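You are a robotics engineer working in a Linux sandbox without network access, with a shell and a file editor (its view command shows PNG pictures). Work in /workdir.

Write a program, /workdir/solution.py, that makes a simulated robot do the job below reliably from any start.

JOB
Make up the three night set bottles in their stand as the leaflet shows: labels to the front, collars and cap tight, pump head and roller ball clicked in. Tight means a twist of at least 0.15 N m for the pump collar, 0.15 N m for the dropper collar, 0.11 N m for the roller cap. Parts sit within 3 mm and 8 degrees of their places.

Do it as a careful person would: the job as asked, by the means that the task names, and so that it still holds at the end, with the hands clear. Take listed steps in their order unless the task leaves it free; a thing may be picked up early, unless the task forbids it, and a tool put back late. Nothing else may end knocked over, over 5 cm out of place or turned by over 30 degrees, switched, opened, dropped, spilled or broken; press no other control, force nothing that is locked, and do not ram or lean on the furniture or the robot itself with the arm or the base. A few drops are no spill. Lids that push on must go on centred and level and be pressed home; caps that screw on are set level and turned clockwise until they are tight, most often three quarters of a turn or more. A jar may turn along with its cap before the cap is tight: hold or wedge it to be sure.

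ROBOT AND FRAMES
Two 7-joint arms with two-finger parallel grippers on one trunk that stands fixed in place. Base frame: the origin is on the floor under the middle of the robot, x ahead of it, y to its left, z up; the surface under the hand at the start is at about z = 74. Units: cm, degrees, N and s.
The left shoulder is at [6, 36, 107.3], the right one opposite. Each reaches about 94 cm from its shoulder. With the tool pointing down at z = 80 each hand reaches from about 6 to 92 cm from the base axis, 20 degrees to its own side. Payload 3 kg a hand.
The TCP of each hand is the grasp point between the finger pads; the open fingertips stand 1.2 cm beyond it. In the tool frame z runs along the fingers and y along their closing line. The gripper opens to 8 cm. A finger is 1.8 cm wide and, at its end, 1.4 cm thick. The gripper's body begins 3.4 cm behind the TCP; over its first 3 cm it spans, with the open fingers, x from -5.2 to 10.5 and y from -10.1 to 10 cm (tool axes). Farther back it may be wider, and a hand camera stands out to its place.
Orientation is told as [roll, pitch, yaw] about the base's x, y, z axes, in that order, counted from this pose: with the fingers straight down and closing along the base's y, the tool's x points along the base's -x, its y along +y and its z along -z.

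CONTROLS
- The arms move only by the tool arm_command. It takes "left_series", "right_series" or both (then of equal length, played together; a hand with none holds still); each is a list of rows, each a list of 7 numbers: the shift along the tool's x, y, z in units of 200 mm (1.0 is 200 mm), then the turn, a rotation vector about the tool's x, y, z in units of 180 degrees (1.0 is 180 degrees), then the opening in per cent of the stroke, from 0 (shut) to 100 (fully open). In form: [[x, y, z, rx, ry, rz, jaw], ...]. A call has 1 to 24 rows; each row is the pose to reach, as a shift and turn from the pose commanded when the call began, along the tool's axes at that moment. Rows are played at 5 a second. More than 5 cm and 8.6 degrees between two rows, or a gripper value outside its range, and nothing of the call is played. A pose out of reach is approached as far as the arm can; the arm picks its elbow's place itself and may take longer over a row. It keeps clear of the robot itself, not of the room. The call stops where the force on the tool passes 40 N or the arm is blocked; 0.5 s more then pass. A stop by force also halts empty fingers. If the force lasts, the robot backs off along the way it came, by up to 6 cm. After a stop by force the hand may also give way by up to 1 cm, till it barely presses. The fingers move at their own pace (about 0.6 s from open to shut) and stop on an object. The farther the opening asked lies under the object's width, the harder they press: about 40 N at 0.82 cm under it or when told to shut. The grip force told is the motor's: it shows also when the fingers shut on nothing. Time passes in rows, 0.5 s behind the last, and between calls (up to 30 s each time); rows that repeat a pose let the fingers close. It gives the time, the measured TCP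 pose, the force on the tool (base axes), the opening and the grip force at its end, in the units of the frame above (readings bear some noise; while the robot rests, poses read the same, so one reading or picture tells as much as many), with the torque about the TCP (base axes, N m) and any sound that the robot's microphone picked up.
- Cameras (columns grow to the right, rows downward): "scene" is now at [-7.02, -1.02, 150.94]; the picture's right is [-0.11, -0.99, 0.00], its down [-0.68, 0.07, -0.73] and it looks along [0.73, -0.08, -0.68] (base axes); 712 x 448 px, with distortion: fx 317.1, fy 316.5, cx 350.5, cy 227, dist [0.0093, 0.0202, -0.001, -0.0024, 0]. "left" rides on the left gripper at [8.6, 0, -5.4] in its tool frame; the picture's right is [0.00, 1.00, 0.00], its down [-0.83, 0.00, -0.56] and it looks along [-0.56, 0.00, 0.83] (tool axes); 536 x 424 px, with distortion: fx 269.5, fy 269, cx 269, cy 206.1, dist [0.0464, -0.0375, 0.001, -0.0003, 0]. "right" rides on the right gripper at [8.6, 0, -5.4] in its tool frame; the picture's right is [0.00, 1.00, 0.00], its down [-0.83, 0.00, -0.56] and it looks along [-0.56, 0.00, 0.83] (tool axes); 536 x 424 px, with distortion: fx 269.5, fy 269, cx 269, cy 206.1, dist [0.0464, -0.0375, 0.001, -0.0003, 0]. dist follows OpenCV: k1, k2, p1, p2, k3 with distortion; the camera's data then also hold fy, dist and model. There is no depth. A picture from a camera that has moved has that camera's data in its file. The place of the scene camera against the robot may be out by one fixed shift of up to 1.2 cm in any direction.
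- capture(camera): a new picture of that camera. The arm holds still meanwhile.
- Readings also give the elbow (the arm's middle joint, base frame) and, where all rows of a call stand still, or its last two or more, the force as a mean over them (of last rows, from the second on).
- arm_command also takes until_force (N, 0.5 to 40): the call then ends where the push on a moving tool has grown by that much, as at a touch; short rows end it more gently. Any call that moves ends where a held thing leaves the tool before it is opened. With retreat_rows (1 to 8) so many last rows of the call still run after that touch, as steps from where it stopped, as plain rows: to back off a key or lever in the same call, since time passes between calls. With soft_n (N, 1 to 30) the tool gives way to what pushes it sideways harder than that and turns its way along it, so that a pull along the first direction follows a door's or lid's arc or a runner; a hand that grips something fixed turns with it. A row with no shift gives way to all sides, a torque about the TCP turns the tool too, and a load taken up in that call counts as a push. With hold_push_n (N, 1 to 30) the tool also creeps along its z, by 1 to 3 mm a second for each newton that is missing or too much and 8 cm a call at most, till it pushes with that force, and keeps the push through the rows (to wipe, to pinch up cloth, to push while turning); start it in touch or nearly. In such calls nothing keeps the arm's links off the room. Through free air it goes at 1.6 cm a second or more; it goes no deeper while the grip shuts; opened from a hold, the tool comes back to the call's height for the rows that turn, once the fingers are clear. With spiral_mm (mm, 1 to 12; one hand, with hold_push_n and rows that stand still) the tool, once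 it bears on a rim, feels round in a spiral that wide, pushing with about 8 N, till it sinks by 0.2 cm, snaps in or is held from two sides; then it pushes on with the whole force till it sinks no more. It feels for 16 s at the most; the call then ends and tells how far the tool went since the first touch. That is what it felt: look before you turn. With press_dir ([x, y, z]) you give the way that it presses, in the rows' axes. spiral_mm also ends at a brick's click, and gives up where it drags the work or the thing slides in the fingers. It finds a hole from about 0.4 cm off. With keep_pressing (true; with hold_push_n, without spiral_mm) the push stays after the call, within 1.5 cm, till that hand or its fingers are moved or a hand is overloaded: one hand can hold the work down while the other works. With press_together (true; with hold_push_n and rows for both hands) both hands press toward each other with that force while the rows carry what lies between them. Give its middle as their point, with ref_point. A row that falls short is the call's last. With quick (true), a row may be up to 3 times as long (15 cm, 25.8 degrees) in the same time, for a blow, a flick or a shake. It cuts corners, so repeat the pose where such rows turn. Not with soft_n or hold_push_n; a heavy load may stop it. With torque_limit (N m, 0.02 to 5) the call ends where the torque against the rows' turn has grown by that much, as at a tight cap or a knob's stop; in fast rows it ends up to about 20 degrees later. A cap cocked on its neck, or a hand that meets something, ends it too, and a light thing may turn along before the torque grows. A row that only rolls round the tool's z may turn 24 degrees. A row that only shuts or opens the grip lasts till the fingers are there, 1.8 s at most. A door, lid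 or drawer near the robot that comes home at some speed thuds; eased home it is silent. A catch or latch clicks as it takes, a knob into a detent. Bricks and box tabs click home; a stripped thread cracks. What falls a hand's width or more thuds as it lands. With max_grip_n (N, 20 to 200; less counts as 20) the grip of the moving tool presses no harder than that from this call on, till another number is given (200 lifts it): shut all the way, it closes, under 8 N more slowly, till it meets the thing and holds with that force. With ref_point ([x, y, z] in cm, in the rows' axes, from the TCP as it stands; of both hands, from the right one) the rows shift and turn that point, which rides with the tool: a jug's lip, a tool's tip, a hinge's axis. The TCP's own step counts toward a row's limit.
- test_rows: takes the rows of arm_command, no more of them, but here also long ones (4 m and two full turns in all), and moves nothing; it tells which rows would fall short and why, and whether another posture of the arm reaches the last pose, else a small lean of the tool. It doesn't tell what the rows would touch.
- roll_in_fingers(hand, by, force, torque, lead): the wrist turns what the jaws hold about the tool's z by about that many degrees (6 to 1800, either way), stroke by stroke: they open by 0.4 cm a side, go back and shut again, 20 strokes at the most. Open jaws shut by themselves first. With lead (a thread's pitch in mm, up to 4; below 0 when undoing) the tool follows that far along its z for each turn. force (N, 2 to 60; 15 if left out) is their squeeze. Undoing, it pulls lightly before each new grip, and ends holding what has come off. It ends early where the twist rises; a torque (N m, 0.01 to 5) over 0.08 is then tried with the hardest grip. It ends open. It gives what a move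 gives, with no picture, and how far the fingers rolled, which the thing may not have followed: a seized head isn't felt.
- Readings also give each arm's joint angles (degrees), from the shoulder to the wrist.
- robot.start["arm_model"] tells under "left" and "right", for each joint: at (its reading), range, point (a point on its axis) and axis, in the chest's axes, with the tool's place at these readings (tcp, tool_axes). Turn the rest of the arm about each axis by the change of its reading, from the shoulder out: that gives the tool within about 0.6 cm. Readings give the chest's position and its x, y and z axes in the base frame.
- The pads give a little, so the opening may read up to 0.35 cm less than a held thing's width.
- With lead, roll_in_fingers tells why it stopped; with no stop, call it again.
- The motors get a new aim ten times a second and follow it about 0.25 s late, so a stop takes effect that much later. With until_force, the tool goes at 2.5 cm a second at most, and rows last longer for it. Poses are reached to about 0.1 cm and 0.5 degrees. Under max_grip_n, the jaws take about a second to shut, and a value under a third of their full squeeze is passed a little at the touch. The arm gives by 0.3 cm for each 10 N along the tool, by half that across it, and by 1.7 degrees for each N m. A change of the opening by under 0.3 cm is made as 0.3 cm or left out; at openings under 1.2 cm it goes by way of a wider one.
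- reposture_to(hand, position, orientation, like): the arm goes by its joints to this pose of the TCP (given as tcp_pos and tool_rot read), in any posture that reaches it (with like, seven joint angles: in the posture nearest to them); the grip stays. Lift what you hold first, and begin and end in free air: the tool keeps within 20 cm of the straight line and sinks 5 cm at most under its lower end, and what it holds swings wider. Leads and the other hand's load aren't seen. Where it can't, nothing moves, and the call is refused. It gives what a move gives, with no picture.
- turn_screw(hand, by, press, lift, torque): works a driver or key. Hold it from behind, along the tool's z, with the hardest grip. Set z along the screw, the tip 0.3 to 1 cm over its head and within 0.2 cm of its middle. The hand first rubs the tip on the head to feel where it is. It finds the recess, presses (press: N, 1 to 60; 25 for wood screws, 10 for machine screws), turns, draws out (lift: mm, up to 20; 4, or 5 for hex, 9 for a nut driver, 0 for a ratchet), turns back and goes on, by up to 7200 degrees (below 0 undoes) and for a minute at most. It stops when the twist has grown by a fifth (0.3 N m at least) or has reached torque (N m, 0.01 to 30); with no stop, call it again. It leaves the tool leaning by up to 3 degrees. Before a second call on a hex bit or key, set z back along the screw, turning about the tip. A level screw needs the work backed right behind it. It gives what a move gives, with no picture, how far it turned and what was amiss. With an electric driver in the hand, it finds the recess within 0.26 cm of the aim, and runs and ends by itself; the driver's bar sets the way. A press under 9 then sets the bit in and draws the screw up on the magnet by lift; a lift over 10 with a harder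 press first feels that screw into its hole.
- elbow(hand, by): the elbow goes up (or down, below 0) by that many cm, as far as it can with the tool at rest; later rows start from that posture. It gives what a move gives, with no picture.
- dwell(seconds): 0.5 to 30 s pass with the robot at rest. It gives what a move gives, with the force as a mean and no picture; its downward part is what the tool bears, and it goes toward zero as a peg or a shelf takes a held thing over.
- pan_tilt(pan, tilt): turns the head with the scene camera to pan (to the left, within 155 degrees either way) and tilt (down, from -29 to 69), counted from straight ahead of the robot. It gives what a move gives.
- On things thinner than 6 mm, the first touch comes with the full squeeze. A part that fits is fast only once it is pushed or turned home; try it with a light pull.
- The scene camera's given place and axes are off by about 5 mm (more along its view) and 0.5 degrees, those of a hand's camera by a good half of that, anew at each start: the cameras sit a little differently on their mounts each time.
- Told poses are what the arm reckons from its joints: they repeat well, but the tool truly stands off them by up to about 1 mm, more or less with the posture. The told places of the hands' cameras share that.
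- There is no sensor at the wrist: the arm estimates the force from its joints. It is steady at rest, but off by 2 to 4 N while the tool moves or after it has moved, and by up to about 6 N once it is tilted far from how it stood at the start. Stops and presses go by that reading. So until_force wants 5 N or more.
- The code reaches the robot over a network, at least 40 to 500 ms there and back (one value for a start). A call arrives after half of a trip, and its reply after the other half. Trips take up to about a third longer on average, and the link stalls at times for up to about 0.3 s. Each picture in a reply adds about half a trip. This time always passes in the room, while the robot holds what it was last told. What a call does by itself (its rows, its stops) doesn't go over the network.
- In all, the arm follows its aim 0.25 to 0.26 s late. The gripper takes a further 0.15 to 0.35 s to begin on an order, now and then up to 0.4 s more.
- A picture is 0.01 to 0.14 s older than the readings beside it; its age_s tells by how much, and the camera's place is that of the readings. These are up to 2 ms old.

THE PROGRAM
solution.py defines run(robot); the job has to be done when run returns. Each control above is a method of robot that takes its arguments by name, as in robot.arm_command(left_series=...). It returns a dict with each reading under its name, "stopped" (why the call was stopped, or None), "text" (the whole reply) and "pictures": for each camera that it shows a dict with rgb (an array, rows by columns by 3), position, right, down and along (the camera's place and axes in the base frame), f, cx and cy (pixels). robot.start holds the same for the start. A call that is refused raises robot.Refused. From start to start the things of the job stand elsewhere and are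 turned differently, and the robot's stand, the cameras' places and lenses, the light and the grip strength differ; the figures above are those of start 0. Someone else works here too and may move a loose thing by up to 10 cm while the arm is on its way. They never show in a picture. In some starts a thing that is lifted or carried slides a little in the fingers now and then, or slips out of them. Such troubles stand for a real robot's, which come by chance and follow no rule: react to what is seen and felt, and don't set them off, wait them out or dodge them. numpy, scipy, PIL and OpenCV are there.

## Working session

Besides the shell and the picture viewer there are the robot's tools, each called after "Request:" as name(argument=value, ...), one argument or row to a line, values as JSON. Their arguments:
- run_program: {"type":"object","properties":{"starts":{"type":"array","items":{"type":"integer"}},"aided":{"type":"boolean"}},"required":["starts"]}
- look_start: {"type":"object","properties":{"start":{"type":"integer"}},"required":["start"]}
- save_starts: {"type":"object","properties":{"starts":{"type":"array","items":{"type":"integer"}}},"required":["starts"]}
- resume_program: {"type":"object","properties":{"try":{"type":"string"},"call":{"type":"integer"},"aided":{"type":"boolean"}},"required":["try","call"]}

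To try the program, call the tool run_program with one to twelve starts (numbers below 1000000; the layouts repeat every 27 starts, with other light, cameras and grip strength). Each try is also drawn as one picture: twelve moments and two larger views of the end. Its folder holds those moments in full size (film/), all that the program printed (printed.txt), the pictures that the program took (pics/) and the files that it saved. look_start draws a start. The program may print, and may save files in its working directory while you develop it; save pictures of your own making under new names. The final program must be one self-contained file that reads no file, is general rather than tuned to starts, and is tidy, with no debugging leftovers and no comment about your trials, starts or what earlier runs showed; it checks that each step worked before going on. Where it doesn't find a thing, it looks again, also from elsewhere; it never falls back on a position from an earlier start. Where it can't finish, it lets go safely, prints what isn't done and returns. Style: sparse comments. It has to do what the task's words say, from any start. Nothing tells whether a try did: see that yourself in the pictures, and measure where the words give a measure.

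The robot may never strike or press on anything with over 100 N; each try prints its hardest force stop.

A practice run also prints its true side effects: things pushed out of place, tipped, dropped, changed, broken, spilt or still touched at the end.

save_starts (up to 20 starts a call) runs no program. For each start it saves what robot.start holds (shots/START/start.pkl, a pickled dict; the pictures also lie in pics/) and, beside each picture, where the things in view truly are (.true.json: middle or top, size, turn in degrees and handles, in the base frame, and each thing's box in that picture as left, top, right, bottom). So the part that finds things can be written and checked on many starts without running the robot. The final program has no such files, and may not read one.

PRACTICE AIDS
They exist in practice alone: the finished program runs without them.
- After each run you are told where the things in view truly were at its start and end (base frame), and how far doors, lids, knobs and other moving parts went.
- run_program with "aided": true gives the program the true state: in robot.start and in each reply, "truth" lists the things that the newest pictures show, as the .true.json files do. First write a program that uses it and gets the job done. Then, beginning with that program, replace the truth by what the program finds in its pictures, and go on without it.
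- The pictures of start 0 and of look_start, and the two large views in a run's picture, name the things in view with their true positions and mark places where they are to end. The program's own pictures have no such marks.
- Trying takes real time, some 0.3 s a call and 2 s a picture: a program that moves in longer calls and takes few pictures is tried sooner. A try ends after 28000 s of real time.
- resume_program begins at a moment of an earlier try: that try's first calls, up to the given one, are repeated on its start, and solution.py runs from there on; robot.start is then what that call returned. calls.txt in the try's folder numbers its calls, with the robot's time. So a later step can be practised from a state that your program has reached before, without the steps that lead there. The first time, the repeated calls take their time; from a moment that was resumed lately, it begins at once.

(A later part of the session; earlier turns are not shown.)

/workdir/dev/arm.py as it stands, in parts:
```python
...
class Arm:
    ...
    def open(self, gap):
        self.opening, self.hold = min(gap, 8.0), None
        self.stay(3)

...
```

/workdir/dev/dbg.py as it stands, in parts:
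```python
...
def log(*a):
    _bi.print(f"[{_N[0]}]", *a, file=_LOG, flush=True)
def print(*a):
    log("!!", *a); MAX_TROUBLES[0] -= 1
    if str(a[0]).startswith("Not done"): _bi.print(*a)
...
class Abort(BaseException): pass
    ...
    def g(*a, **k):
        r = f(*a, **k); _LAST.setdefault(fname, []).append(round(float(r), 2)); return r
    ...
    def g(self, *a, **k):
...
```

```bash
cd /workdir; n=$(grep -n '== fit_part roller cap' runs/089_start68/log.txt | head -1 | cut -d: -f1); sed -n "$((n+22)),1125p" runs/089_start68/log.txt | cut -c1-200 | sed "s/stopped in row.*/STOP/; s/ arm_/ /"
```

```text
[708]   capture right
[708] -- check_load roller cap None [ 64.   -14.16  84.97] e[-0.    0.04  0.07] tilt 0.1/0 fit[0.57]
[708] -- still_there stand True fit[0.57]
[709]   1366s r 4  p[ 63.93 -14.07  84.52] r[0.1, 0.0, 43.7] F[1.1, 0.0, 2.4] Tz0.17 g2.36/17.5
[710]   1367s r 2  p[ 63.94 -13.95  84.32] r[0.1, 0.0, 43.7] F[0.8, -0.6, 2.2] Tz0.19 g2.36/18.3
[711]   1369s r 2  p[ 64.05 -14.1   84.36] r[0.1, 0.0, 43.7] F[0.9, 1.1, 1.3] Tz0.14 g2.36/18.3
[712]   1370s r 2  p[ 63.96 -14.09  84.28] r[0.1, 0.0, 43.7] F[0.9, 0.2, 1.1] Tz0.12 g2.36/17.7
[713]   1373s r 20 {'until_force': 6} p[ 63.99 -14.04  83.61] r[0.1, 0.0, 43.7] F[0.4, 0.5, 2.7] Tz0.15 g2.36/17.6 STOP
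[713] -- lower roller cap left 0.76 [0.02 0.02 0.76]
[714]   1375s r 3  p[ 63.99 -14.04  83.61] r[0.1, 0.0, 43.7] F[0.6, 0.7, 2.3] Tz0.15 g3.37/0.1
[715]   1377s r 3  p[ 63.98 -14.12  86.68] r[0.1, 0.0, 43.7] F[0.9, 0.1, -2.8] Tz-0.16 g3.37/0.0
[716]   1378s r 1  p[ 63.99 -14.09  87.58] r[0.1, 0.0, 43.7] F[2.4, -0.7, -1.5] Tz-0.03 g3.37/0.0
[717]   1379s r 2  p[ 64.82 -12.94  90.28] r[0.1, 0.0, 54.6] F[2.1, -0.8, -0.4] Tz-0.1 g3.37/0.1
[718]   capture right
[719]   1383s r 12  p[ 65.38 -14.48  90.16] r[0.0, -0.1, -9.5] F[1.2, -1.0, -1.4] Tz0.05 g3.37/0.1
[720]   capture right
[720] -- track_stand True [64.12 -8.06 74.12] e[0.02 0.04 0.12] eyaw -0.4 tilt 0.0/0 fit[0.62]
[720] -- inspect roller cap eye gel [ 63.94 -14.06  74.85] e[0.04 0.04 0.05] eyaw 0.2 tilt 0.0/0 fit[0.68]
[720] -- sits roller cap True miss [-0.02 -0.03  0.92] yaw 0.0 [ 63.92 -14.09  81.76] e[0.02 0.01 0.26] tilt 0.5/0 true [63.9, -14.1, 83.1] y-37.0 t0 fit[0.72]
[720] == screw roller cap
[721]   1388s r 18  p[ 63.94 -14.01  87.99] r[-0.2, 0.1, 90.7] F[2.6, -0.7, -1.4] Tz0.17 g3.37/0.0
[722]   1391s r 6 {'until_force': 10} p[ 63.95 -14.04  83.72] r[0.2, 0.0, 90.9] F[3.0, -1.0, -1.4] Tz0.08 g3.37/0.0
[723]   1392s r 2  p[ 63.94 -14.09  83.51] r[0.3, 0.0, 90.9] F[2.4, -0.4, -1.1] Tz0.1 g3.37/0.0
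[724]   1395s r 4 {'max_grip_n': 33} p[ 63.95 -14.09  83.52] r[0.2, 0.0, 90.9] F[2.4, -0.4, -1.1] Tz0.11 g2.38/30.5
[725]   1396s r 3  p[ 63.98 -14.06  83.5 ] r[0.1, 0.1, 90.9] F[-0.1, -2.0, 12.1] Tz0.09 g2.38/30.2
[726]   1402s r 22 {'torque_limit': 0.32} p[ 64.02 -14.04  83.34] r[0.0, 0.1, -58.9] F[-1.3, -1.7, 12.0] Tz0.07 g2.36/30.4
[727]   1403s r 2  p[ 63.95 -14.04  83.36] r[0.1, 0.1, -59.0] F[2.4, -0.1, 1.6] Tz0.04 g2.36/30.1
[728]   1405s r 3  p[ 63.96 -14.04  83.27] r[-0.3, 0.4, -59.0] F[1.3, -0.9, -0.8] Tz0.08 g3.37/0.1
[728] -- stroke roller cap (150, 0.32) 150 False Tz 0.07  before: true [63.9, -14.1, 83.0] y173.0 t0
[729]   capture right
[729] -- still_there stand True fit[0.63]
[730]   1408s r 8  p[ 63.89 -14.09  83.27] r[0.3, -0.1, 91.1] F[-0.2, 1.4, -1.4] Tz0.0 g3.37/0.1
[731]   1409s r 2  p[ 63.96 -14.01  83.45] r[0.3, -0.1, 90.6] F[0.8, -0.1, -0.3] Tz0.05 g3.37/0.0
[732]   1411s r 2  p[ 63.97 -14.11  83.47] r[0.3, -0.1, 90.6] F[1.6, 0.8, 0.3] Tz0.07 g3.37/0.0
[733]   1412s r 2  p[ 63.96 -14.12  83.38] r[0.4, -0.1, 90.6] F[2.6, 1.5, 0.6] Tz0.06 g3.37/0.0
[734]   1413s r 2  p[ 63.91 -13.99  83.45] r[0.3, -0.1, 90.6] F[2.2, 1.1, 0.3] Tz0.02 g3.37/0.0
[735]   1415s r 2  p[ 63.98 -14.1   83.47] r[0.4, -0.1, 90.6] F[1.6, 0.8, 0.5] Tz0.02 g3.37/0.2
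[736]   1417s r 4 {'max_grip_n': 33} p[ 63.99 -14.09  83.49] r[0.3, -0.1, 90.6] F[1.7, 0.7, 0.4] Tz0.03 g2.38/30.0
[737]   1419s r 3  p[ 64.02 -14.08  83.47] r[0.3, -0.1, 90.6] F[-1.2, -0.9, 14.1] Tz0.07 g2.38/29.9
[738]   1424s r 22 {'torque_limit': 0.32} p[ 64.06 -14.    83.31] r[-0.1, 0.3, -59.3] F[-1.3, -0.2, 7.8] Tz0.11 g2.38/30.0
[739]   1425s r 1  p[ 64.03 -14.03  83.31] r[0.0, 0.3, -59.3] F[0.7, 0.5, 3.4] Tz0.12 g2.38/30.2
[740]   1428s r 3  p[ 64.03 -14.04  83.32] r[0.0, 0.2, -59.3] F[0.8, -0.4, -2.2] Tz0.09 g3.38/0.1
[740] -- stroke roller cap (150, 0.32) 150 False Tz 0.11  before: true [64.0, -14.1, 82.9] y23.0 t0
[741]   capture right
[741] -- still_there stand True fit[0.53]
[742]   1431s r 8  p[ 63.92 -14.    83.02] r[0.1, 0.1, 90.8] F[2.6, 0.4, -0.9] Tz0.0 g3.38/0.0
[743]   1432s r 2  p[ 63.99 -14.1   83.5 ] r[0.1, 0.0, 90.3] F[2.7, 0.1, -0.1] Tz0.03 g3.38/0.1
[744]   1433s r 2  p[ 63.98 -14.11  83.42] r[0.2, 0.0, 90.3] F[2.4, 0.8, 0.7] Tz0.01 g3.38/0.1
[745]   1435s r 2  p[ 63.93 -14.07  83.49] r[0.2, 0.0, 90.3] F[2.0, 0.5, 0.2] Tz-0.06 g3.38/0.0
[746]   1437s r 4 {'max_grip_n': 33} p[ 63.94 -14.07  83.49] r[0.1, 0.0, 90.8] F[2.1, 0.5, -0.1] Tz-0.02 g2.36/30.3
[747]   1438s r 3  p[ 63.99 -14.04  83.45] r[0.3, 0.0, 90.8] F[-2.1, -1.3, 14.3] Tz-0.02 g2.36/29.4
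[748]   1445s r 22 {'torque_limit': 0.32} p[ 64.01 -14.03  83.31] r[0.1, 0.1, -59.3] F[-3.2, -0.3, 9.6] Tz-0.02 g2.36/30.2
[749]   1446s r 2  p[ 64.   -14.04  83.31] r[0.1, 0.0, -59.4] F[-1.3, -0.7, 3.5] Tz-0.04 g2.36/29.5
[750]   1449s r 3  p[ 64.   -14.05  83.32] r[0.1, 0.0, -59.4] F[-1.7, -0.7, -0.7] Tz-0.04 g3.37/0.1
[750] -- stroke roller cap (150, 0.32) 150 False Tz -0.02  before: true [64.0, -14.1, 82.8] y-127.0 t0
[751]   capture right
[751] -- still_there stand True fit[0.55]
[752]   1452s r 8  p[ 63.97 -14.06  83.13] r[0.3, -0.2, 91.3] F[1.0, 0.2, -2.1] Tz0.04 g3.37/0.0
[753]   1453s r 2  p[ 63.84 -14.1   83.45] r[-0.3, -0.1, 90.4] F[4.2, -0.6, -0.4] Tz0.05 g3.37/0.0
[754]   1454s r 2  p[ 63.96 -14.1   83.5 ] r[-0.2, -0.1, 90.4] F[4.0, -0.5, -1.3] Tz0.12 g3.37/0.1
[755]   1457s r 4 {'max_grip_n': 33} p[ 63.94 -14.1   83.5 ] r[-0.2, -0.1, 90.4] F[3.8, -0.5, -1.0] Tz0.11 g2.35/29.6
[756]   1458s r 3  p[ 64.02 -14.08  83.47] r[0.2, -0.1, 90.3] F[-0.3, -2.5, 13.3] Tz0.08 g2.35/30.0
[757]   1464s r 22 {'torque_limit': 0.32} p[ 64.01 -14.03  83.32] r[0.4, -0.1, -59.6] F[0.3, -0.4, 11.1] Tz0.1 g2.35/29.7
[758]   1465s r 2  p[ 63.98 -14.06  83.34] r[0.0, -0.2, -60.0] F[3.3, 1.1, 1.8] Tz0.08 g2.35/29.7
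[759]   1467s r 3  p[ 63.98 -14.08  83.33] r[0.1, -0.2, -60.0] F[2.4, 0.6, 2.0] Tz0.1 g3.44/0.1
[759] -- stroke roller cap (150, 0.32) 150 False Tz 0.1  before: true [64.4, -13.9, 82.7] y82.0 t4
[760]   capture right
[760] -- still_there stand True fit[0.48]
[761]   1470s r 8  p[ 63.97 -14.    83.46] r[0.1, 0.2, 91.0] F[2.9, -1.7, 2.6] Tz0.07 g3.44/0.1
[762]   1471s r 2  p[ 64.   -14.03  83.46] r[0.1, 0.1, 91.0] F[2.3, -0.5, 3.1] Tz0.09 g3.45/0.0
[763]   1473s r 2  p[ 63.93 -14.05  83.45] r[0.1, 0.1, 90.9] F[3.0, -0.3, 2.9] Tz0.12 g3.44/0.2
[764]   1475s r 4 {'max_grip_n': 33} p[ 63.96 -14.09  83.47] r[0.3, -0.1, 91.1] F[1.5, -0.6, 5.1] Tz0.1 g2.35/30.0
[765]   1477s r 3  p[ 63.98 -14.07  83.46] r[0.4, -0.1, 91.1] F[0.0, -2.1, 16.8] Tz0.1 g2.35/30.5
[766]   1482s r 22 {'torque_limit': 0.32} p[ 64.05 -14.06  83.32] r[0.5, 0.1, -59.2] F[-1.0, -0.9, 16.4] Tz-0.02 g2.34/29.7
[767]   1484s r 3  p[ 64.   -14.1   83.33] r[0.4, 0.0, -59.0] F[2.8, 1.2, 1.8] Tz-0.01 g2.34/29.9
[768]   1486s r 3  p[ 63.92 -14.13  83.35] r[-0.1, -0.1, -59.0] F[1.9, 1.1, 1.7] Tz0.02 g3.44/0.0
[768] -- stroke roller cap (150, 0.32) 150 False Tz -0.02  before: true [64.3, -14.0, 82.7] y83.0 t4
[769]   capture right
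[769] -- still_there stand True fit[0.55]
[770]   1489s r 8  p[ 63.95 -14.05  83.45] r[-0.1, -0.1, 90.9] F[1.0, -1.0, 2.9] Tz-0.03 g3.44/0.0
[771]   1491s r 4 {'max_grip_n': 33} p[ 63.93 -14.06  83.47] r[0.1, -0.1, 90.8] F[1.7, -0.9, 3.1] Tz0.0 g2.35/29.7
[772]   1493s r 3  p[ 63.98 -14.06  83.46] r[0.3, -0.2, 90.8] F[-0.4, -2.1, 16.7] Tz0.0 g2.34/29.7
[773]   1497s r 16 {'torque_limit': 0.32} p[ 64.05 -14.01  83.36] r[0.4, -0.2, -19.5] F[0.5, -0.4, 14.3] Tz-0.09 g2.34/29.5
[774]   1498s r 3  p[ 63.99 -14.04  83.37] r[0.3, -0.3, -19.5] F[4.1, 1.2, 2.5] Tz-0.1 g2.34/30.1
[775]   1501s r 3  p[ 63.98 -14.05  83.38] r[0.3, -0.4, -19.4] F[3.2, -0.7, -2.3] Tz-0.1 g3.44/0.1
[775] -- stroke roller cap (np.float64(110.06692554375854), 0.32) 110 False Tz -0.09  before: true [64.1, -13.7, 82.8] y122.0 t4
[776]   capture right
[776] -- still_there stand True fit[0.66]
[777]   1504s r 6  p[ 63.98 -14.08  83.44] r[-0.2, -0.1, 90.8] F[2.8, -0.2, 3.1] Tz0.05 g3.44/0.0
[778]   1505s r 2  p[ 63.93 -14.1   83.44] r[-0.2, -0.1, 90.5] F[3.0, 0.0, 1.9] Tz0.06 g3.44/0.1
[779]   1507s r 4 {'max_grip_n': 33} p[ 63.93 -14.07  83.46] r[0.0, 0.1, 90.7] F[2.0, -1.0, 4.8] Tz0.05 g2.35/30.3
[780]   1509s r 3  p[ 63.96 -14.08  83.45] r[0.1, -0.1, 90.7] F[0.2, -0.9, 15.9] Tz0.05 g2.34/29.7
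[781]   1514s r 24 {'torque_limit': 0.32} p[ 64.03 -13.98  83.4 ] r[0.2, -0.2, 21.0] F[-0.8, -2.1, 16.1] Tz0.11 g2.34/29.8
[782]   1516s r 3  p[ 63.93 -13.99  83.41] r[0.0, -0.2, 20.9] F[2.6, -0.5, 2.1] Tz0.06 g2.34/30.1
[783]   1518s r 3  p[ 63.92 -14.    83.42] r[0.0, -0.2, 21.0] F[2.4, -1.7, -1.9] Tz0.1 g3.43/0.2
[783] -- stroke roller cap (70, 0.32) 70 False Tz 0.11  before: true [63.8, -13.6, 82.8] y163.0 t4
[784]   capture right
[784] -- still_there stand True fit[0.61]
[785]   1521s r 4  p[ 63.95 -14.09  83.46] r[-0.2, 0.0, 90.7] F[1.4, 0.3, 3.9] Tz0.08 g3.44/0.0
[786]   1524s r 4 {'max_grip_n': 33} p[ 63.92 -14.06  83.49] r[-0.1, -0.1, 90.8] F[1.2, -0.6, 2.8] Tz0.09 g2.34/29.9
[787]   1525s r 3  p[ 63.96 -14.07  83.47] r[0.1, -0.2, 90.8] F[-0.4, -1.7, 16.0] Tz0.09 g2.34/30.2
[788]   1531s r 24 {'torque_limit': 0.32} p[ 64.02 -13.99  83.4 ] r[0.3, -0.2, 20.8] F[-1.6, 1.9, 15.1] Tz0.04 g2.34/30.1
[789]   1533s r 3  p[ 63.95 -14.02  83.41] r[0.1, -0.3, 20.8] F[1.3, 3.2, 3.0] Tz0.03 g2.34/29.6
[790]   1535s r 3  p[ 63.91 -14.11  83.41] r[0.1, -0.5, 20.5] F[1.6, 2.7, 2.9] Tz0.07 g3.44/0.0
[790] -- stroke roller cap (70, 0.32) 70 False Tz 0.04  before: true [63.7, -13.7, 82.8] y162.0 t4
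[791]   capture right
[791] -- still_there stand True fit[0.59]
[792]   1537s r 4  p[ 63.93 -14.08  83.45] r[-0.2, 0.0, 91.0] F[1.1, 0.1, 3.4] Tz0.01 g3.44/0.0
[793]   1540s r 4 {'max_grip_n': 33} p[ 63.92 -14.09  83.47] r[0.0, -0.1, 91.1] F[0.1, -0.9, 2.8] Tz0.02 g2.34/30.4
[794]   1541s r 3  p[ 63.97 -14.09  83.46] r[0.2, -0.2, 91.1] F[-2.6, -1.4, 15.9] Tz0.02 g2.34/30.0
[795]   1547s r 24 {'torque_limit': 0.32} p[ 64.05 -14.    83.37] r[0.4, -0.2, 20.9] F[-1.2, -0.3, 14.6] Tz0.05 g2.34/30.3
[796]   1549s r 3  p[ 63.95 -13.99  83.38] r[0.2, -0.3, 20.9] F[2.7, 0.8, 1.3] Tz0.01 g2.34/30.3
[797]   1551s r 3  p[ 63.94 -14.    83.39] r[0.1, -0.3, 21.0] F[2.2, -0.6, -3.3] Tz0.03 g3.43/0.0
[797] -- stroke roller cap (70, 0.32) 70 False Tz 0.05  before: true [63.8, -13.6, 82.8] y162.0 t4
[798]   capture right
[798] -- still_there stand True fit[0.63]
[799]   1553s r 4  p[ 63.92 -14.09  83.43] r[-0.3, -0.2, 90.3] F[2.7, 0.7, 3.2] Tz0.01 g3.43/0.0
[800]   1555s r 2  p[ 63.92 -14.08  83.41] r[0.3, 0.0, 90.8] F[3.2, 1.8, 1.6] Tz0.05 g3.43/0.0
[801]   1557s r 4 {'max_grip_n': 33} p[ 63.92 -14.05  83.45] r[0.3, 0.1, 90.9] F[2.7, 0.9, 2.9] Tz0.01 g2.34/30.2
[802]   1559s r 3  p[ 64.   -14.05  83.45] r[0.6, 0.0, 91.0] F[-0.5, 0.5, 18.4] Tz0.02 g2.34/29.7
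[803]   1564s r 24 {'torque_limit': 0.32} p[ 64.04 -13.95  83.42] r[0.3, 0.0, 20.8] F[-3.3, -2.0, 18.0] Tz0.03 g2.34/30.1
[804]   1566s r 3  p[ 63.95 -14.01  83.41] r[0.1, -0.1, 20.8] F[1.3, 0.2, 2.2] Tz0.01 g2.34/29.3
[805]   1568s r 3  p[ 63.97 -14.11  83.41] r[0.0, 0.1, 20.8] F[3.9, 0.6, 2.2] Tz-0.03 g3.43/0.1
[805] -- stroke roller cap (70, 0.32) 70 False Tz 0.03  before: true [63.8, -13.7, 82.8] y162.0 t4
[806]   capture right
[806] -- still_there stand True fit[0.65]
[807]   1571s r 4  p[ 63.87 -14.06  83.43] r[0.3, 0.3, 90.9] F[3.7, 1.3, -0.2] Tz0.09 g3.42/0.1
[808]   1572s r 2  p[ 63.99 -14.06  83.42] r[0.3, 0.3, 90.7] F[2.6, 1.0, 0.5] Tz0.12 g3.43/0.1
[809]   1573s r 2  p[ 63.91 -14.02  83.46] r[0.3, 0.3, 90.7] F[3.4, 0.9, -0.2] Tz0.13 g3.43/0.1
[810]   1575s r 2  p[ 63.91 -14.05  83.45] r[0.3, 0.2, 90.7] F[3.3, 1.6, -0.2] Tz0.12 g3.43/0.2
[811]   1577s r 4 {'max_grip_n': 33} p[ 63.95 -14.11  83.45] r[0.5, 0.0, 90.7] F[2.9, 1.2, 0.4] Tz0.1 g2.34/30.5
[812]   1579s r 3  p[ 63.99 -14.1   83.45] r[0.6, -0.1, 90.7] F[1.3, -0.4, 13.9] Tz0.1 g2.34/30.0
[813]   1584s r 24 {'torque_limit': 0.32} p[ 64.02 -13.99  83.39] r[0.2, 0.1, 21.0] F[0.2, 2.7, 13.0] Tz0.11 g2.33/30.3
[814]   1586s r 2  p[ 63.95 -13.97  83.41] r[0.0, 0.0, 21.0] F[3.3, 3.3, 3.5] Tz0.1 g2.33/29.9
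[815]   1588s r 3  p[ 63.94 -13.98  83.42] r[0.0, -0.1, 21.0] F[2.4, 1.0, -1.0] Tz0.08 g3.42/0.1
[815] -- stroke roller cap (70, 0.32) 70 False Tz 0.11  before: true [63.8, -13.6, 82.8] y162.0 t5
[816]   capture right
[816] -- still_there stand True fit[0.64]
[817]   1590s r 4  p[ 63.95 -14.08  83.45] r[0.0, 0.1, 90.8] F[2.2, -0.5, 0.4] Tz-0.01 g3.43/0.0
[818]   1593s r 4 {'max_grip_n': 33} p[ 63.98 -14.08  83.47] r[0.3, 0.2, 90.6] F[0.3, -1.9, 3.9] Tz0.03 g2.34/30.0
[819]   1594s r 3  p[ 64.03 -14.05  83.46] r[0.4, 0.0, 90.6] F[-1.0, -2.3, 16.6] Tz0.0 g2.34/30.4
[820]   1600s r 24 {'torque_limit': 0.32} p[ 64.05 -13.99  83.39] r[0.3, 0.0, 20.4] F[-2.6, 0.9, 17.3] Tz0.04 g2.33/30.2
[821]   1602s r 3  p[ 63.97 -14.02  83.42] r[0.1, 0.0, 20.4] F[2.0, 3.0, 1.1] Tz0.03 g2.33/30.1
[822]   1603s r 3  p[ 64.02 -14.13  83.41] r[-0.3, 0.1, 20.5] F[2.0, 2.5, 1.8] Tz-0.02 g3.43/0.1
[822] -- stroke roller cap (70, 0.32) 70 False Tz 0.04  before: true [63.8, -13.7, 82.8] y162.0 t3
[823]   capture right
[823] -- still_there stand True fit[0.58]
[824]   1606s r 4  p[ 63.97 -14.09  83.44] r[0.1, 0.1, 90.6] F[1.4, 2.1, 2.7] Tz0.04 g3.43/0.0
[825]   1607s r 2  p[ 63.97 -14.07  83.43] r[0.2, 0.0, 90.5] F[1.1, 1.1, 2.1] Tz0.04 g3.43/0.0
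[826]   1609s r 4 {'max_grip_n': 33} p[ 63.92 -14.07  83.46] r[0.3, 0.0, 90.5] F[0.7, 0.8, 2.6] Tz0.06 g2.33/30.5
[827]   1611s r 3  p[ 63.99 -14.06  83.45] r[0.5, -0.1, 90.5] F[-0.9, -1.1, 16.2] Tz0.07 g2.33/30.3
[828]   1617s r 24 {'torque_limit': 0.32} p[ 64.02 -13.99  83.39] r[0.5, 0.0, 20.9] F[-0.2, 0.1, 16.8] Tz0.02 g2.33/29.7
[829]   1618s r 3  p[ 63.91 -13.99  83.43] r[0.2, -0.1, 21.0] F[3.8, 1.7, 0.8] Tz0.03 g2.33/30.5
[830]   1620s r 3  p[ 63.99 -14.07  83.42] r[-0.2, 0.2, 20.7] F[4.5, 0.9, 0.2] Tz0.02 g3.42/0.2
[830] -- stroke roller cap (70, 0.32) 70 False Tz 0.02  before: true [63.8, -13.7, 82.8] y162.0 t4
[831]   capture right
[831] -- still_there stand True fit[0.56]
[832]   1623s r 4  p[ 63.91 -14.06  83.45] r[0.3, 0.0, 90.8] F[-0.3, -0.9, -0.8] Tz-0.05 g3.42/0.1
[833]   1625s r 4 {'max_grip_n': 33} p[ 63.94 -14.07  83.47] r[0.3, 0.2, 90.7] F[-1.5, -0.7, 0.3] Tz0.0 g2.33/30.1
[834]   1626s r 3  p[ 63.97 -14.06  83.47] r[0.4, 0.1, 90.7] F[-3.1, -2.2, 12.1] Tz0.01 g2.33/30.4
[835]   1633s r 24 {'torque_limit': 0.32} p[ 64.01 -13.95  83.4 ] r[0.2, 0.2, 20.8] F[0.7, -1.6, 12.2] Tz0.08 g2.33/30.1
[836]   1634s r 2  p[ 63.94 -13.94  83.4 ] r[0.0, 0.0, 20.8] F[3.4, -0.4, 2.1] Tz0.09 g2.33/29.5
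[837]   1637s r 3  p[ 63.94 -13.96  83.4 ] r[0.0, -0.1, 20.9] F[1.8, -2.7, -1.8] Tz0.07 g3.42/0.0
[837] -- stroke roller cap (70, 0.32) 70 False Tz 0.08  before: true [63.8, -13.6, 82.8] y162.0 t5
[838]   capture right
[838] -- still_there stand True fit[0.58]
[838] -- turn_home roller cap False turned 1419
[839]   1639s r 2  p[ 63.93 -14.06  87.22] r[-0.2, 0.3, 20.8] F[0.5, 0.4, -2.1] Tz-0.06 g3.43/0.0
[840]   1641s r 6  p[ 64.86 -12.97  90.33] r[-0.1, 0.1, 54.4] F[1.2, 1.3, -2.8] Tz0.1 g3.43/0.1
[841]   capture right
[842]   1645s r 12  p[ 65.32 -14.38  90.17] r[0.3, -0.1, -9.6] F[-0.2, 0.7, -1.2] Tz0.02 g3.43/0.1
[843]   capture right
[843] -- track_stand True [64.16 -8.03 74.1 ] e[0.06 0.07 0.1 ] eyaw -0.3 tilt 0.0/0 fit[0.69]
[843] -- inspect roller cap eye gel [ 63.97 -14.03  74.85] e[-1.43  0.07 -6.75] eyaw 30.4 tilt 0.0/2 fit[0.24]
[843] -- sits roller cap False miss [-0.12  0.19  0.47] yaw -0.0 [ 63.85 -13.84  81.32] e[-1.55  0.16 -6.58] tilt 1.1/2 true [65.4, -14.0, 89.5] y132.0 t2 fit[0.29]
[843] == level_cap roller cap
[844]   1650s r 18  p[ 64.03 -14.11  88.6 ] r[0.3, 0.1, 91.3] F[0.3, 1.4, -1.2] Tz0.04 g4.24/0.0
[845]   1653s r 6 {'until_force': 10} p[ 64.   -14.03  85.42] r[0.3, 0.1, 90.6] F[3.5, 0.3, 0.1] Tz0.05 g4.24/0.1 STOP
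[846]   1654s r 3  p[ 63.99 -14.03  85.44] r[-0.2, 0.2, 90.6] F[3.2, 0.6, -0.1] Tz0.0 g4.24/0.0
[846] !! the right arm was stopped: STOP
[846] == let_go
[846] == fit_part roller cap
[847]   1656s r 1  p[ 63.96 -14.08  87.35] r[-0.2, 0.2, 90.6] F[2.4, -0.2, -2.6] Tz-0.02 g4.24/0.1
[848]   1659s r 7  p[ 64.87 -12.89  90.32] r[0.0, 0.0, 54.7] F[0.4, -0.7, -4.5] Tz-0.14 g4.24/0.1
[849]   capture right
[850]   1663s r 12  p[ 65.42 -14.35  90.15] r[0.4, 0.3, -9.6] F[1.7, 1.3, -1.7] Tz0.03 g4.24/0.0
[851]   capture right
[851] -- track_stand True [64.16 -8.04 74.1 ] e[0.06 0.06 0.1 ] eyaw -0.4 tilt 0.0/0 fit[0.63]
[851] -- inspect roller cap eye gel [ 63.95 -14.06  74.85] e[-1.55 -0.46 -6.75] eyaw 30.8 tilt 0.0/2 fit[0.23]
[851] -- sits roller cap False miss [-0.22  0.23  2.12] yaw -0.0 [ 63.73 -13.83  82.97] e[-1.87 -0.33 -4.93] tilt 0.9/2 true [65.6, -13.5, 89.5] y132.0 t2 fit[0.22]
[851] == level_cap roller cap
[852]   1668s r 18  p[ 63.91 -14.11  88.61] r[-0.2, 0.5, 91.0] F[3.4, 0.9, -1.8] Tz-0.03 g4.24/0.1
```

```bash
cd /workdir; n=$(grep -n '== screw roller cap' runs/089_start69/log.txt | head -1 | cut -d: -f1); sed -n "$((n-4)),1862p" runs/089_start69/log.txt | cut -c1-200 | sed "s/stopped in row.*/STOP/; s/ arm_/ /" | tail -75
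```

```text
sed: invalid option -- '4'
Usage: sed [OPTION]... {script-only-if-no-other-script} [input-file]...

  -n, --quiet, --silent
                 suppress automatic printing of pattern space
      --debug
                 annotate program execution
  -e script, --expression=script
                 add the script to the commands to be executed
  -f script-file, --file=script-file
                 add the contents of script-file to the commands to be executed
  --follow-symlinks
                 follow symlinks when processing in place
  -i[SUFFIX], --in-place[=SUFFIX]
                 edit files in place (makes backup if SUFFIX supplied)
  -l N, --line-length=N
                 specify the desired line-wrap length for the 'l' command
  --posix
                 disable all GNU extensions.
  -E, -r, --regexp-extended
                 use extended regular expressions in the script
                 (for portability use POSIX -E).
  -s, --separate
                 consider files as separate rather than as a single,
                 continuous long stream.
      --sandbox
                 operate in sandbox mode (disable e/r/w commands).
  -u, --unbuffered
                 load minimal amounts of data from the input files and flush
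                 the output buffers more often
  -z, --null-data
                 separate lines by NUL characters
      --help     display this help and exit
      --version  output version information and exit

If no -e, --expression, -f, or --file option is given, then the first
non-option argument is taken as the sed script to interpret.  All
remaining arguments are names of input files; if no input files are
specified, then the standard input is read.

GNU sed home page: <https://www.gnu.org/software/sed/>.
General help using GNU software: <https://www.gnu.org/gethelp/>.
```

```bash
cd /workdir; cat > dev/h1.py <<'E'
import re,glob,sys,collections
rx=re.compile(r"\[(\d+)\]\s+(\d+)s (\w) arm_(\d+) (\{.*?\})? ?p\[(.*?)\] r\[(.*?)\] F\[(.*?)\] Tz(\S+) g([\d.]+)/([\d.]+)")
tot=collections.Counter(); hist=collections.defaultdict(collections.Counter)
for f in sorted(glob.glob('runs/08[089]_start*/log.txt')):
    calls=[]; 
    for l in open(f):
        m=rx.match(l)
        if m: calls.append(dict(n=int(m[1]),opt=m[5] or '',g=float(m[10]),f=float(m[11]),F=[float(x) for x in m[8].split(',')],tz=float(m[9]),stop='stopped' in l))
        m=re.match(r"\[(\d+)\] -- stroke (\w+ \w+) (\(.*?\)) (\d+) (\w+) Tz (\S+).*before: (.*)",l)
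        if m:
            i=max(k for k,c in enumerate(calls) if 'max_grip' in c['opt'])
            cs=calls[i:]; pre=calls[i-1]['g']
            name=m[2]; tot[name]+=1
            nominal={'pump collar':4.16,'dropper collar':None,'roller cap':3.37}[name]
            hist[name][(cs[-1]['g'])]+=1
            if cs[-1]['g']-pre>0.035 and abs(cs[-1]['g']-pre)<.3:
                print(f[5:17],m[1],name,m[3][-10:],m[4],m[5],m[6],'pre',pre,[c['g'] for c in cs],'Fz',[c['F'][2] for c in cs],m[7][-32:])
print(tot); 
for k,v in hist.items(): print(k,sorted(v.items()))
E
python3 dev/h1.py | cut -c1-250; n=$(grep -n '== fit_part roller cap' runs/089_start69/log.txt | head -1 | cut -d: -f1); sed -n "$((n+18)),1862p" runs/089_start69/log.txt | cut -c1-170 | sed "s/stopped in row.*/STOP/; s/ arm_/ /" | tail -32
```

```text
089_start66/ 212 pump collar (90, 0.5) 90 False 0.04 pre 4.16 [3.17, 3.14, 3.14, 4.26] Fz [-0.6, 5.8, 5.3, -1.5] true [71.7, 8.9, 85.5] y180.0 t6
089_start67/ 206 pump collar (90, 0.5) 90 False -0.09 pre 4.16 [3.15, 3.15, 3.15, 3.15, 4.24] Fz [-1.7, 8.3, 9.0, 3.4, -0.9] ue [71.7, 11.9, 85.4] y-169.0 t1
089_start67/ 672 pump collar (120, 0.8) 120 False -0.1 pre 4.17 [3.15, 3.15, 3.15, 3.15, 4.25] Fz [1.4, 11.2, 8.8, 3.7, -0.2] rue [71.7, 11.9, 85.1] y-80.0 t0
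089_start68/ 444 pump collar (70, 0.32) 5 True 0.16 pre 4.15 [3.12, 3.12, 3.12, 4.22] Fz [-0.8, 10.9, 0.5, -0.2] rue [64.2, -1.8, 84.5] y162.0 t0
089_start68/ 567 dropper collar 150, 0.32) 100 False 0.09 pre 3.55 [2.53, 2.53, 2.53, 2.53, 3.63] Fz [-0.1, 12.7, 10.7, 2.8, 0.0] ue [64.1, -8.1, 83.1] y-136.0 t0
089_start68/ 623 dropper collar 150, 0.32) 100 False 0.03 pre 3.59 [2.52, 2.52, 2.53, 2.53, 3.63] Fz [0.1, 13.0, 8.6, 2.9, -2.5] rue [64.1, -8.1, 82.6] y-14.0 t0
089_start68/ 759 roller cap 150, 0.32) 150 False 0.1 pre 3.37 [2.35, 2.35, 2.35, 2.35, 3.44] Fz [-1.0, 13.3, 11.1, 1.8, 2.0] rue [64.4, -13.9, 82.7] y82.0 t4
089_start69/ 239 pump collar (90, 0.5) 90 False 0.14 pre 4.16 [3.12, 3.12, 3.12, 3.12, 4.22] Fz [3.5, 11.3, 11.0, 5.6, 1.1] rue [71.1, 10.0, 85.4] y174.0 t1
089_start69/ 1118 pump collar (120, 0.8) 120 False 0.0 pre 4.18 [3.12, 3.12, 3.12, 3.12, 4.22] Fz [0.5, 11.1, 8.9, 3.7, -0.8] rue [71.1, 10.0, 85.1] y-63.0 t0
089_start69/ 1293 dropper collar 150, 0.32) 100 False 0.04 pre 3.55 [2.53, 2.53, 2.53, 2.53, 3.63] Fz [-1.1, 10.1, 9.4, 4.7, 0.5] rue [71.4, 3.6, 83.1] y-123.0 t0
089_start69/ 1322 dropper collar 150, 0.32) 100 False 0.0 pre 3.57 [2.53, 2.53, 2.51, 2.51, 3.62] Fz [-0.3, 9.7, 10.3, 4.4, 0.1] true [71.4, 3.6, 82.9] y-63.0 t0
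089_start69/ 1347 dropper collar 150, 0.32) 100 False -0.03 pre 3.57 [2.51, 2.51, 2.51, 2.51, 3.62] Fz [-0.4, 9.4, 8.0, 4.7, 0.4] true [71.4, 3.6, 82.6] y-3.0 t0
089_start70/ 238 pump collar (90, 0.5) 90 False -0.08 pre 4.14 [3.15, 3.15, 3.15, 3.15, 4.24] Fz [1.4, 11.4, 10.0, 5.0, 0.0] true [69.9, 7.6, 85.4] y174.0 t1
089_start70/ 414 pump collar 150, 0.32) 150 False -0.03 pre 4.16 [3.15, 3.15, 3.15, 3.15, 4.24] Fz [0.5, 12.4, 10.8, 4.2, 1.0] true [69.8, 7.7, 85.0] y59.0 t0
089_start70/ 469 pump collar (70, 0.32) 4 True 0.02 pre 4.16 [3.13, 3.13, 3.13, 4.22] Fz [0.6, 12.8, 0.9, 1.1] rue [69.9, 7.7, 84.5] y-177.0 t0
089_start71/ 432 pump collar 150, 0.32) 150 False 0.22 pre 4.16 [3.15, 3.15, 3.15, 3.15, 4.26] Fz [-0.9, 10.5, 9.3, 4.4, 1.2] true [63.0, -1.0, 85.0] y81.0 t0
089_start71/ 487 pump collar (70, 0.32) 6 True 0.18 pre 4.16 [3.14, 3.14, 3.14, 4.22] Fz [0.1, 10.5, 0.3, -0.3] ue [63.0, -1.0, 84.5] y-166.0 t0
089_start71/ 591 dropper collar 150, 0.32) 55 True -0.03 pre 3.55 [2.54, 2.54, 2.54, 3.65] Fz [0.3, 13.3, 0.1, -0.1] rue [63.4, -7.4, 83.2] y-90.0 t0
089_start72/ 365 pump collar (70, 0.32) 30 True 0.0 pre 4.14 [3.1, 3.1, 3.1, 4.21] Fz [-0.4, 12.1, -0.3, -1.2] true [61.6, -3.9, 84.5] y73.0 t0
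089_start72/ 478 dropper collar 150, 0.32) 100 False -0.04 pre 3.55 [2.51, 2.51, 2.51, 2.51, 3.62] Fz [-0.6, 13.6, 9.5, 3.0, -2.4] e [61.7, -10.3, 83.1] y-126.0 t0
089_start72/ 538 dropper collar 150, 0.32) 100 False 0.07 pre 3.58 [2.53, 2.53, 2.53, 2.53, 3.63] Fz [0.3, 13.5, 12.2, 1.5, -0.1] e [61.6, -10.2, 82.6] y-105.0 t0
089_start72/ 562 dropper collar (70, 0.32) 4 True 0.23 pre 3.57 [2.51, 2.51, 2.51, 3.62] Fz [-1.9, 9.1, -1.0, -2.0] ue [61.6, -10.3, 82.5] y145.0 t0
089_start72/ 635 roller cap 150, 0.32) 150 False 0.2 pre 3.33 [2.4, 2.4, 2.38, 2.38, 3.39] Fz [-1.9, 14.1, 12.2, 2.3, -0.1] rue [61.6, -16.2, 83.0] y92.0 t0
089_start73/ 247 pump collar (90, 0.5) 90 False -0.03 pre 4.15 [3.19, 3.19, 3.19, 3.19, 4.19] Fz [2.6, 12.5, 9.8, 5.0, -0.3] true [70.0, 7.4, 85.4] y176.0 t0
089_start73/ 337 pump collar 150, 0.32) 150 False 0.02 pre 4.16 [3.14, 3.14, 3.14, 3.14, 4.24] Fz [0.5, 13.0, 11.1, 2.9, 0.3] true [69.9, 7.4, 85.0] y-58.0 t0
089_start73/ 498 dropper collar 150, 0.32) 100 False 0.06 pre 3.55 [2.54, 2.54, 2.54, 2.54, 3.64] Fz [0.9, 10.0, 8.0, 2.3, -2.4] rue [69.9, 1.1, 83.1] y-132.0 t0
089_start73/ 527 dropper collar 150, 0.32) 100 False -0.05 pre 3.58 [2.53, 2.53, 2.53, 2.53, 3.62] Fz [-2.1, 7.9, 6.6, 4.2, -0.9] true [69.9, 1.1, 82.9] y-71.0 t0
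089_start73/ 556 dropper collar 150, 0.32) 100 False 0.07 pre 3.58 [2.52, 2.52, 2.52, 2.52, 3.62] Fz [-1.5, 10.0, 9.5, 1.5, -1.5] true [70.0, 1.1, 82.6] y-10.0 t0
089_start73/ 741 roller cap (70, 0.32) 69 False 0.15 pre 3.38 [2.36, 2.35, 2.35, 2.35, 3.44] Fz [1.3, 11.6, 12.1, 4.1, 1.0] rue [70.0, -5.0, 82.4] y144.0 t0
089_start74/ 208 pump collar (90, 0.5) 90 False 0.17 pre 4.18 [3.13, 3.13, 3.13, 3.13, 4.25] Fz [1.5, 10.4, 10.0, 5.4, -0.1] true [72.4, 6.7, 85.4] y174.0 t1
089_start74/ 412 pump collar 150, 0.32) 150 False 0.08 pre 4.18 [3.17, 3.17, 3.17, 3.17, 4.25] Fz [2.2, 11.5, 8.9, 4.1, 0.8] true [72.3, 6.7, 85.0] y-92.0 t0
089_start74/ 580 dropper collar 150, 0.32) 100 False 0.23 pre 3.53 [2.56, 2.56, 2.56, 2.56, 3.64] Fz [0.5, 10.3, 8.5, 3.6, 0.2] rue [72.0, 0.3, 83.1] y-140.0 t0
089_start74/ 598 dropper collar 150, 0.32) 100 False 0.25 pre 3.56 [2.52, 2.52, 2.52, 2.52, 3.64] Fz [2.0, 10.9, 7.7, 4.9, 0.3] true [72.0, 0.3, 83.0] y21.0 t0
089_start74/ 623 dropper collar 150, 0.32) 100 False 0.26 pre 3.56 [2.48, 2.48, 2.48, 2.48, 3.6] Fz [-0.5, 10.1, 7.1, 4.7, -0.8] true [72.0, 0.3, 82.7] y82.0 t0
089_start74/ 631 dropper collar 150, 0.32) 100 False 0.16 pre 3.6 [2.56, 2.56, 2.56, 2.52, 3.64] Fz [-0.9, 8.5, 8.6, 3.1, -0.2] true [72.0, 0.3, 82.6] y-18.0 t0
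089_start74/ 648 dropper collar (70, 0.32) 70 False -0.04 pre 3.56 [2.48, 2.48, 2.48, 2.48, 3.6] Fz [0.2, 9.2, 8.4, 3.3, -0.4] true [72.0, 0.3, 82.5] y172.0 t0
089_start74/ 664 dropper collar (70, 0.32) 4 True 0.1 pre 3.56 [2.48, 2.48, 2.48, 3.6] Fz [1.1, 9.1, 1.0, 0.5] true [72.0, 0.3, 82.5] y131.0 t0
089_start74/ 739 roller cap 150, 0.32) 150 False -0.01 pre 3.38 [2.3, 2.3, 2.3, 2.3, 3.42] Fz [-2.4, 11.0, 8.1, 4.2, -0.6] rue [71.6, -5.6, 83.0] y170.0 t0
089_start74/ 799 roller cap (70, 0.32) 4 True 0.13 pre 3.35 [2.34, 2.3, 2.3, 3.42] Fz [0.9, 12.9, 0.3, -0.5] rue [71.6, -5.7, 82.4] y138.0 t0
089_start75/ 224 pump collar (90, 0.5) 90 False 0.05 pre 4.08 [3.16, 3.16, 3.16, 3.16, 4.16] Fz [-0.7, 10.8, 11.4, 2.7, -0.5] true [67.1, 1.8, 85.4] y175.0 t1
089_start75/ 533 dropper collar 150, 0.32) 95 False 0.01 pre 3.51 [2.48, 2.48, 2.46, 2.46, 3.56] Fz [0.9, 13.4, 11.4, 3.5, 2.0] ue [66.9, -4.5, 83.1] y-116.0 t0
089_start75/ 745 roller cap 150, 0.32) 150 False -0.06 pre 3.38 [2.35, 2.35, 2.35, 2.35, 3.43] Fz [-1.6, 9.9, 10.8, 3.2, -1.1] ue [67.0, -10.5, 82.8] y165.0 t0
089_start75/ 777 roller cap 14), 0.32) 110 False 0.03 pre 3.35 [2.32, 2.32, 2.32, 2.32, 3.4] Fz [0.4, 13.8, 10.6, 4.1, 0.1] ue [67.0, -10.5, 82.4] y115.0 t0
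089_start76/ 261 pump collar (90, 0.5) 90 False 0.04 pre 4.08 [3.16, 3.16, 3.16, 3.16, 4.16] Fz [0.8, 11.7, 10.4, 3.5, 1.1] rue [63.1, -2.3, 85.4] y170.0 t1
089_start76/ 306 pump collar (120, 0.8) 120 False -0.01 pre 4.16 [3.12, 3.12, 3.12, 3.12, 4.24] Fz [0.9, 10.1, 10.4, 3.0, 0.3] true [63.1, -2.3, 85.4] y72.0 t1
089_start76/ 670 pump collar (120, 0.8) 120 False -0.01 pre 4.2 [3.12, 3.12, 3.12, 3.12, 4.24] Fz [0.6, 11.2, 11.5, 3.2, 1.0] rue [63.1, -2.3, 85.4] y102.0 t1
089_start76/ 1523 pump collar (120, 0.8) 120 False 0.08 pre 4.16 [3.12, 3.12, 3.12, 3.12, 4.2] Fz [-0.3, 12.3, 10.6, 1.9, 0.0] true [63.1, -2.2, 85.1] y62.0 t0
Counter({'pump collar': 97, 'dropper collar': 81, 'roller cap': 58})
pump collar [(4.14, 2), (4.15, 2), (4.16, 22), (4.18, 6), (4.19, 8), (4.2, 2), (4.21, 8), (4.22, 20), (4.24, 16), (4.25, 7), (4.26, 4)]
dropper collar [(3.56, 11), (3.57, 5), (3.58, 17), (3.59, 5), (3.6, 8), (3.61, 5), (3.62, 16), (3.63, 8), (3.64, 5), (3.65, 1)]
roller cap [(3.35, 2), (3.36, 2), (3.37, 5), (3.38, 10), (3.39, 13), (3.4, 4), (3.42, 9), (3.43, 6), (3.44, 7)]
[1448]   1907s r 1  p[71.65 -2.35 87.8 ] r[-0.1, -0.1, 48.0] F[-1.2, 0.2, -0.1] Tz-0.04 g3.33/0.1
[1449]   1908s r 2  p[72.57 -1.36 90.14] r[0.3, 0.2, 59.2] F[-1.1, 0.6, -0.5] Tz-0.24 g3.33/0.1
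[1450]   capture right
[1451]   1912s r 12  p[73.02 -2.76 90.14] r[-0.2, -0.4, -5.3] F[-0.2, -0.2, 0.0] Tz0.27 g3.33/0.1
[1452]   capture right
[1452] -- track_stand True [71.31  3.59 74.07] e[-0.09 -0.01  0.07] eyaw 0.5 tilt 0.0/0 fit[0.59]
[1452] -- inspect roller cap eye gel [71.63 -2.38 74.78] e[-10.27  -5.68   3.08] eyaw 117.4 tilt 0.0/90 fit[0.31]
[1452] -- sits roller cap False miss [ 0.22  0.23 -0.31] yaw -0.0 [71.85 -2.15 80.47] e[-14.25  -3.15   6.77] tilt 0.2/90 true [86.1, 1.0, 75.3] y62.0 t90 fit[0.18]
[1452] == level_cap roller cap
[1453]   1916s r 18  p[71.66 -2.44 88.49] r[0.1, 0.2, 97.3] F[-2.0, -1.0, -0.4] Tz-0.01 g4.22/0.0
[1454]   1918s r 6 {'until_force': 10} p[71.63 -2.34 84.04] r[0.1, -0.3, 97.2] F[2.6, 0.1, 0.1] Tz-0.06 g4.22/0.0
[1455]   1921s r 4 {'max_grip_n': 20} p[71.63 -2.36 84.03] r[0.1, -0.3, 97.2] F[2.6, 0.1, 0.2] Tz-0.04 g0.0/0.0
[1456]   1924s r 10 {'until_force': 6} p[71.64 -2.35 83.06] r[0.1, -0.3, 97.2] F[1.1, 1.3, 0.7] Tz-0.14 g0.0/0.1
[1457]   1925s r 3  p[71.65 -2.35 83.06] r[0.1, -0.3, 97.2] F[1.2, 1.3, 0.7] Tz-0.13 g0.99/0.0
[1458]   1927s r 3  p[71.59 -2.32 86.08] r[0.1, -0.3, 97.2] F[0.9, 1.2, 0.0] Tz-0.14 g0.99/0.1
[1459]   1930s r 16  p[71.62 -2.44 88.54] r[0.0, -0.1, 7.1] F[-1.9, -0.2, -0.4] Tz-0.15 g4.19/0.1
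[1460]   1933s r 6 {'until_force': 10} p[71.64 -2.37 84.04] r[0.0, -0.1, 7.2] F[-0.8, -0.5, 0.3] Tz0.06 g4.19/0.1
[1461]   1936s r 4 {'max_grip_n': 20} p[71.63 -2.36 84.04] r[0.0, -0.1, 7.2] F[-0.9, -0.5, 0.2] Tz0.06 g0.0/0.1
[1462]   1939s r 11 {'until_force': 6} p[71.64 -2.34 82.99] r[0.0, -0.1, 7.2] F[-1.4, 0.2, 0.8] Tz0.0 g0.0/0.0
[1463]   1940s r 3  p[71.64 -2.34 82.99] r[0.0, -0.1, 7.2] F[-1.3, 0.2, 0.7] Tz0.02 g0.99/0.1
[1464]   1941s r 3  p[71.62 -2.35 85.96] r[0.0, -0.1, 7.2] F[-1.7, 2.2, 0.0] Tz-0.22 g0.99/0.1
[1465]   1942s r 1  p[71.63 -2.34 86.99] r[0.0, -0.1, 7.2] F[-0.8, 1.6, 0.4] Tz-0.02 g0.99/0.1
[1466]   1945s r 10  p[72.53 -1.27 90.13] r[0.0, 0.2, 59.6] F[-2.0, -1.3, 1.0] Tz-0.19 g0.99/0.0
[1467]   capture right
[1468]   1948s r 12  p[73.03 -2.68 90.13] r[0.3, 0.2, -4.9] F[0.5, -0.6, 1.1] Tz0.01 g0.99/0.1
[1469]   capture right
[1469] -- track_stand True [71.41  3.55 74.05] e[ 0.01 -0.05  0.05] eyaw -0.0 tilt 0.0/0 fit[0.68]
[1469] -- inspect roller cap eye gel [71.64 -2.43 74.78] e[-10.26  -5.73   3.08] eyaw 117.0 tilt 0.0/90 fit[0.36]
[1469] -- sits roller cap False miss [-0.2   0.09 -0.27] yaw -0.0 [71.45 -2.34 80.51] e[-14.65  -3.34   6.81] tilt 2.0/90 true [86.1, 1.0, 75.3] y62.0 t90 fit[0.28]
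[1469] !! the roller cap doesn't sit right
[1469] == let_go
[1469] == fit_part roller cap
```

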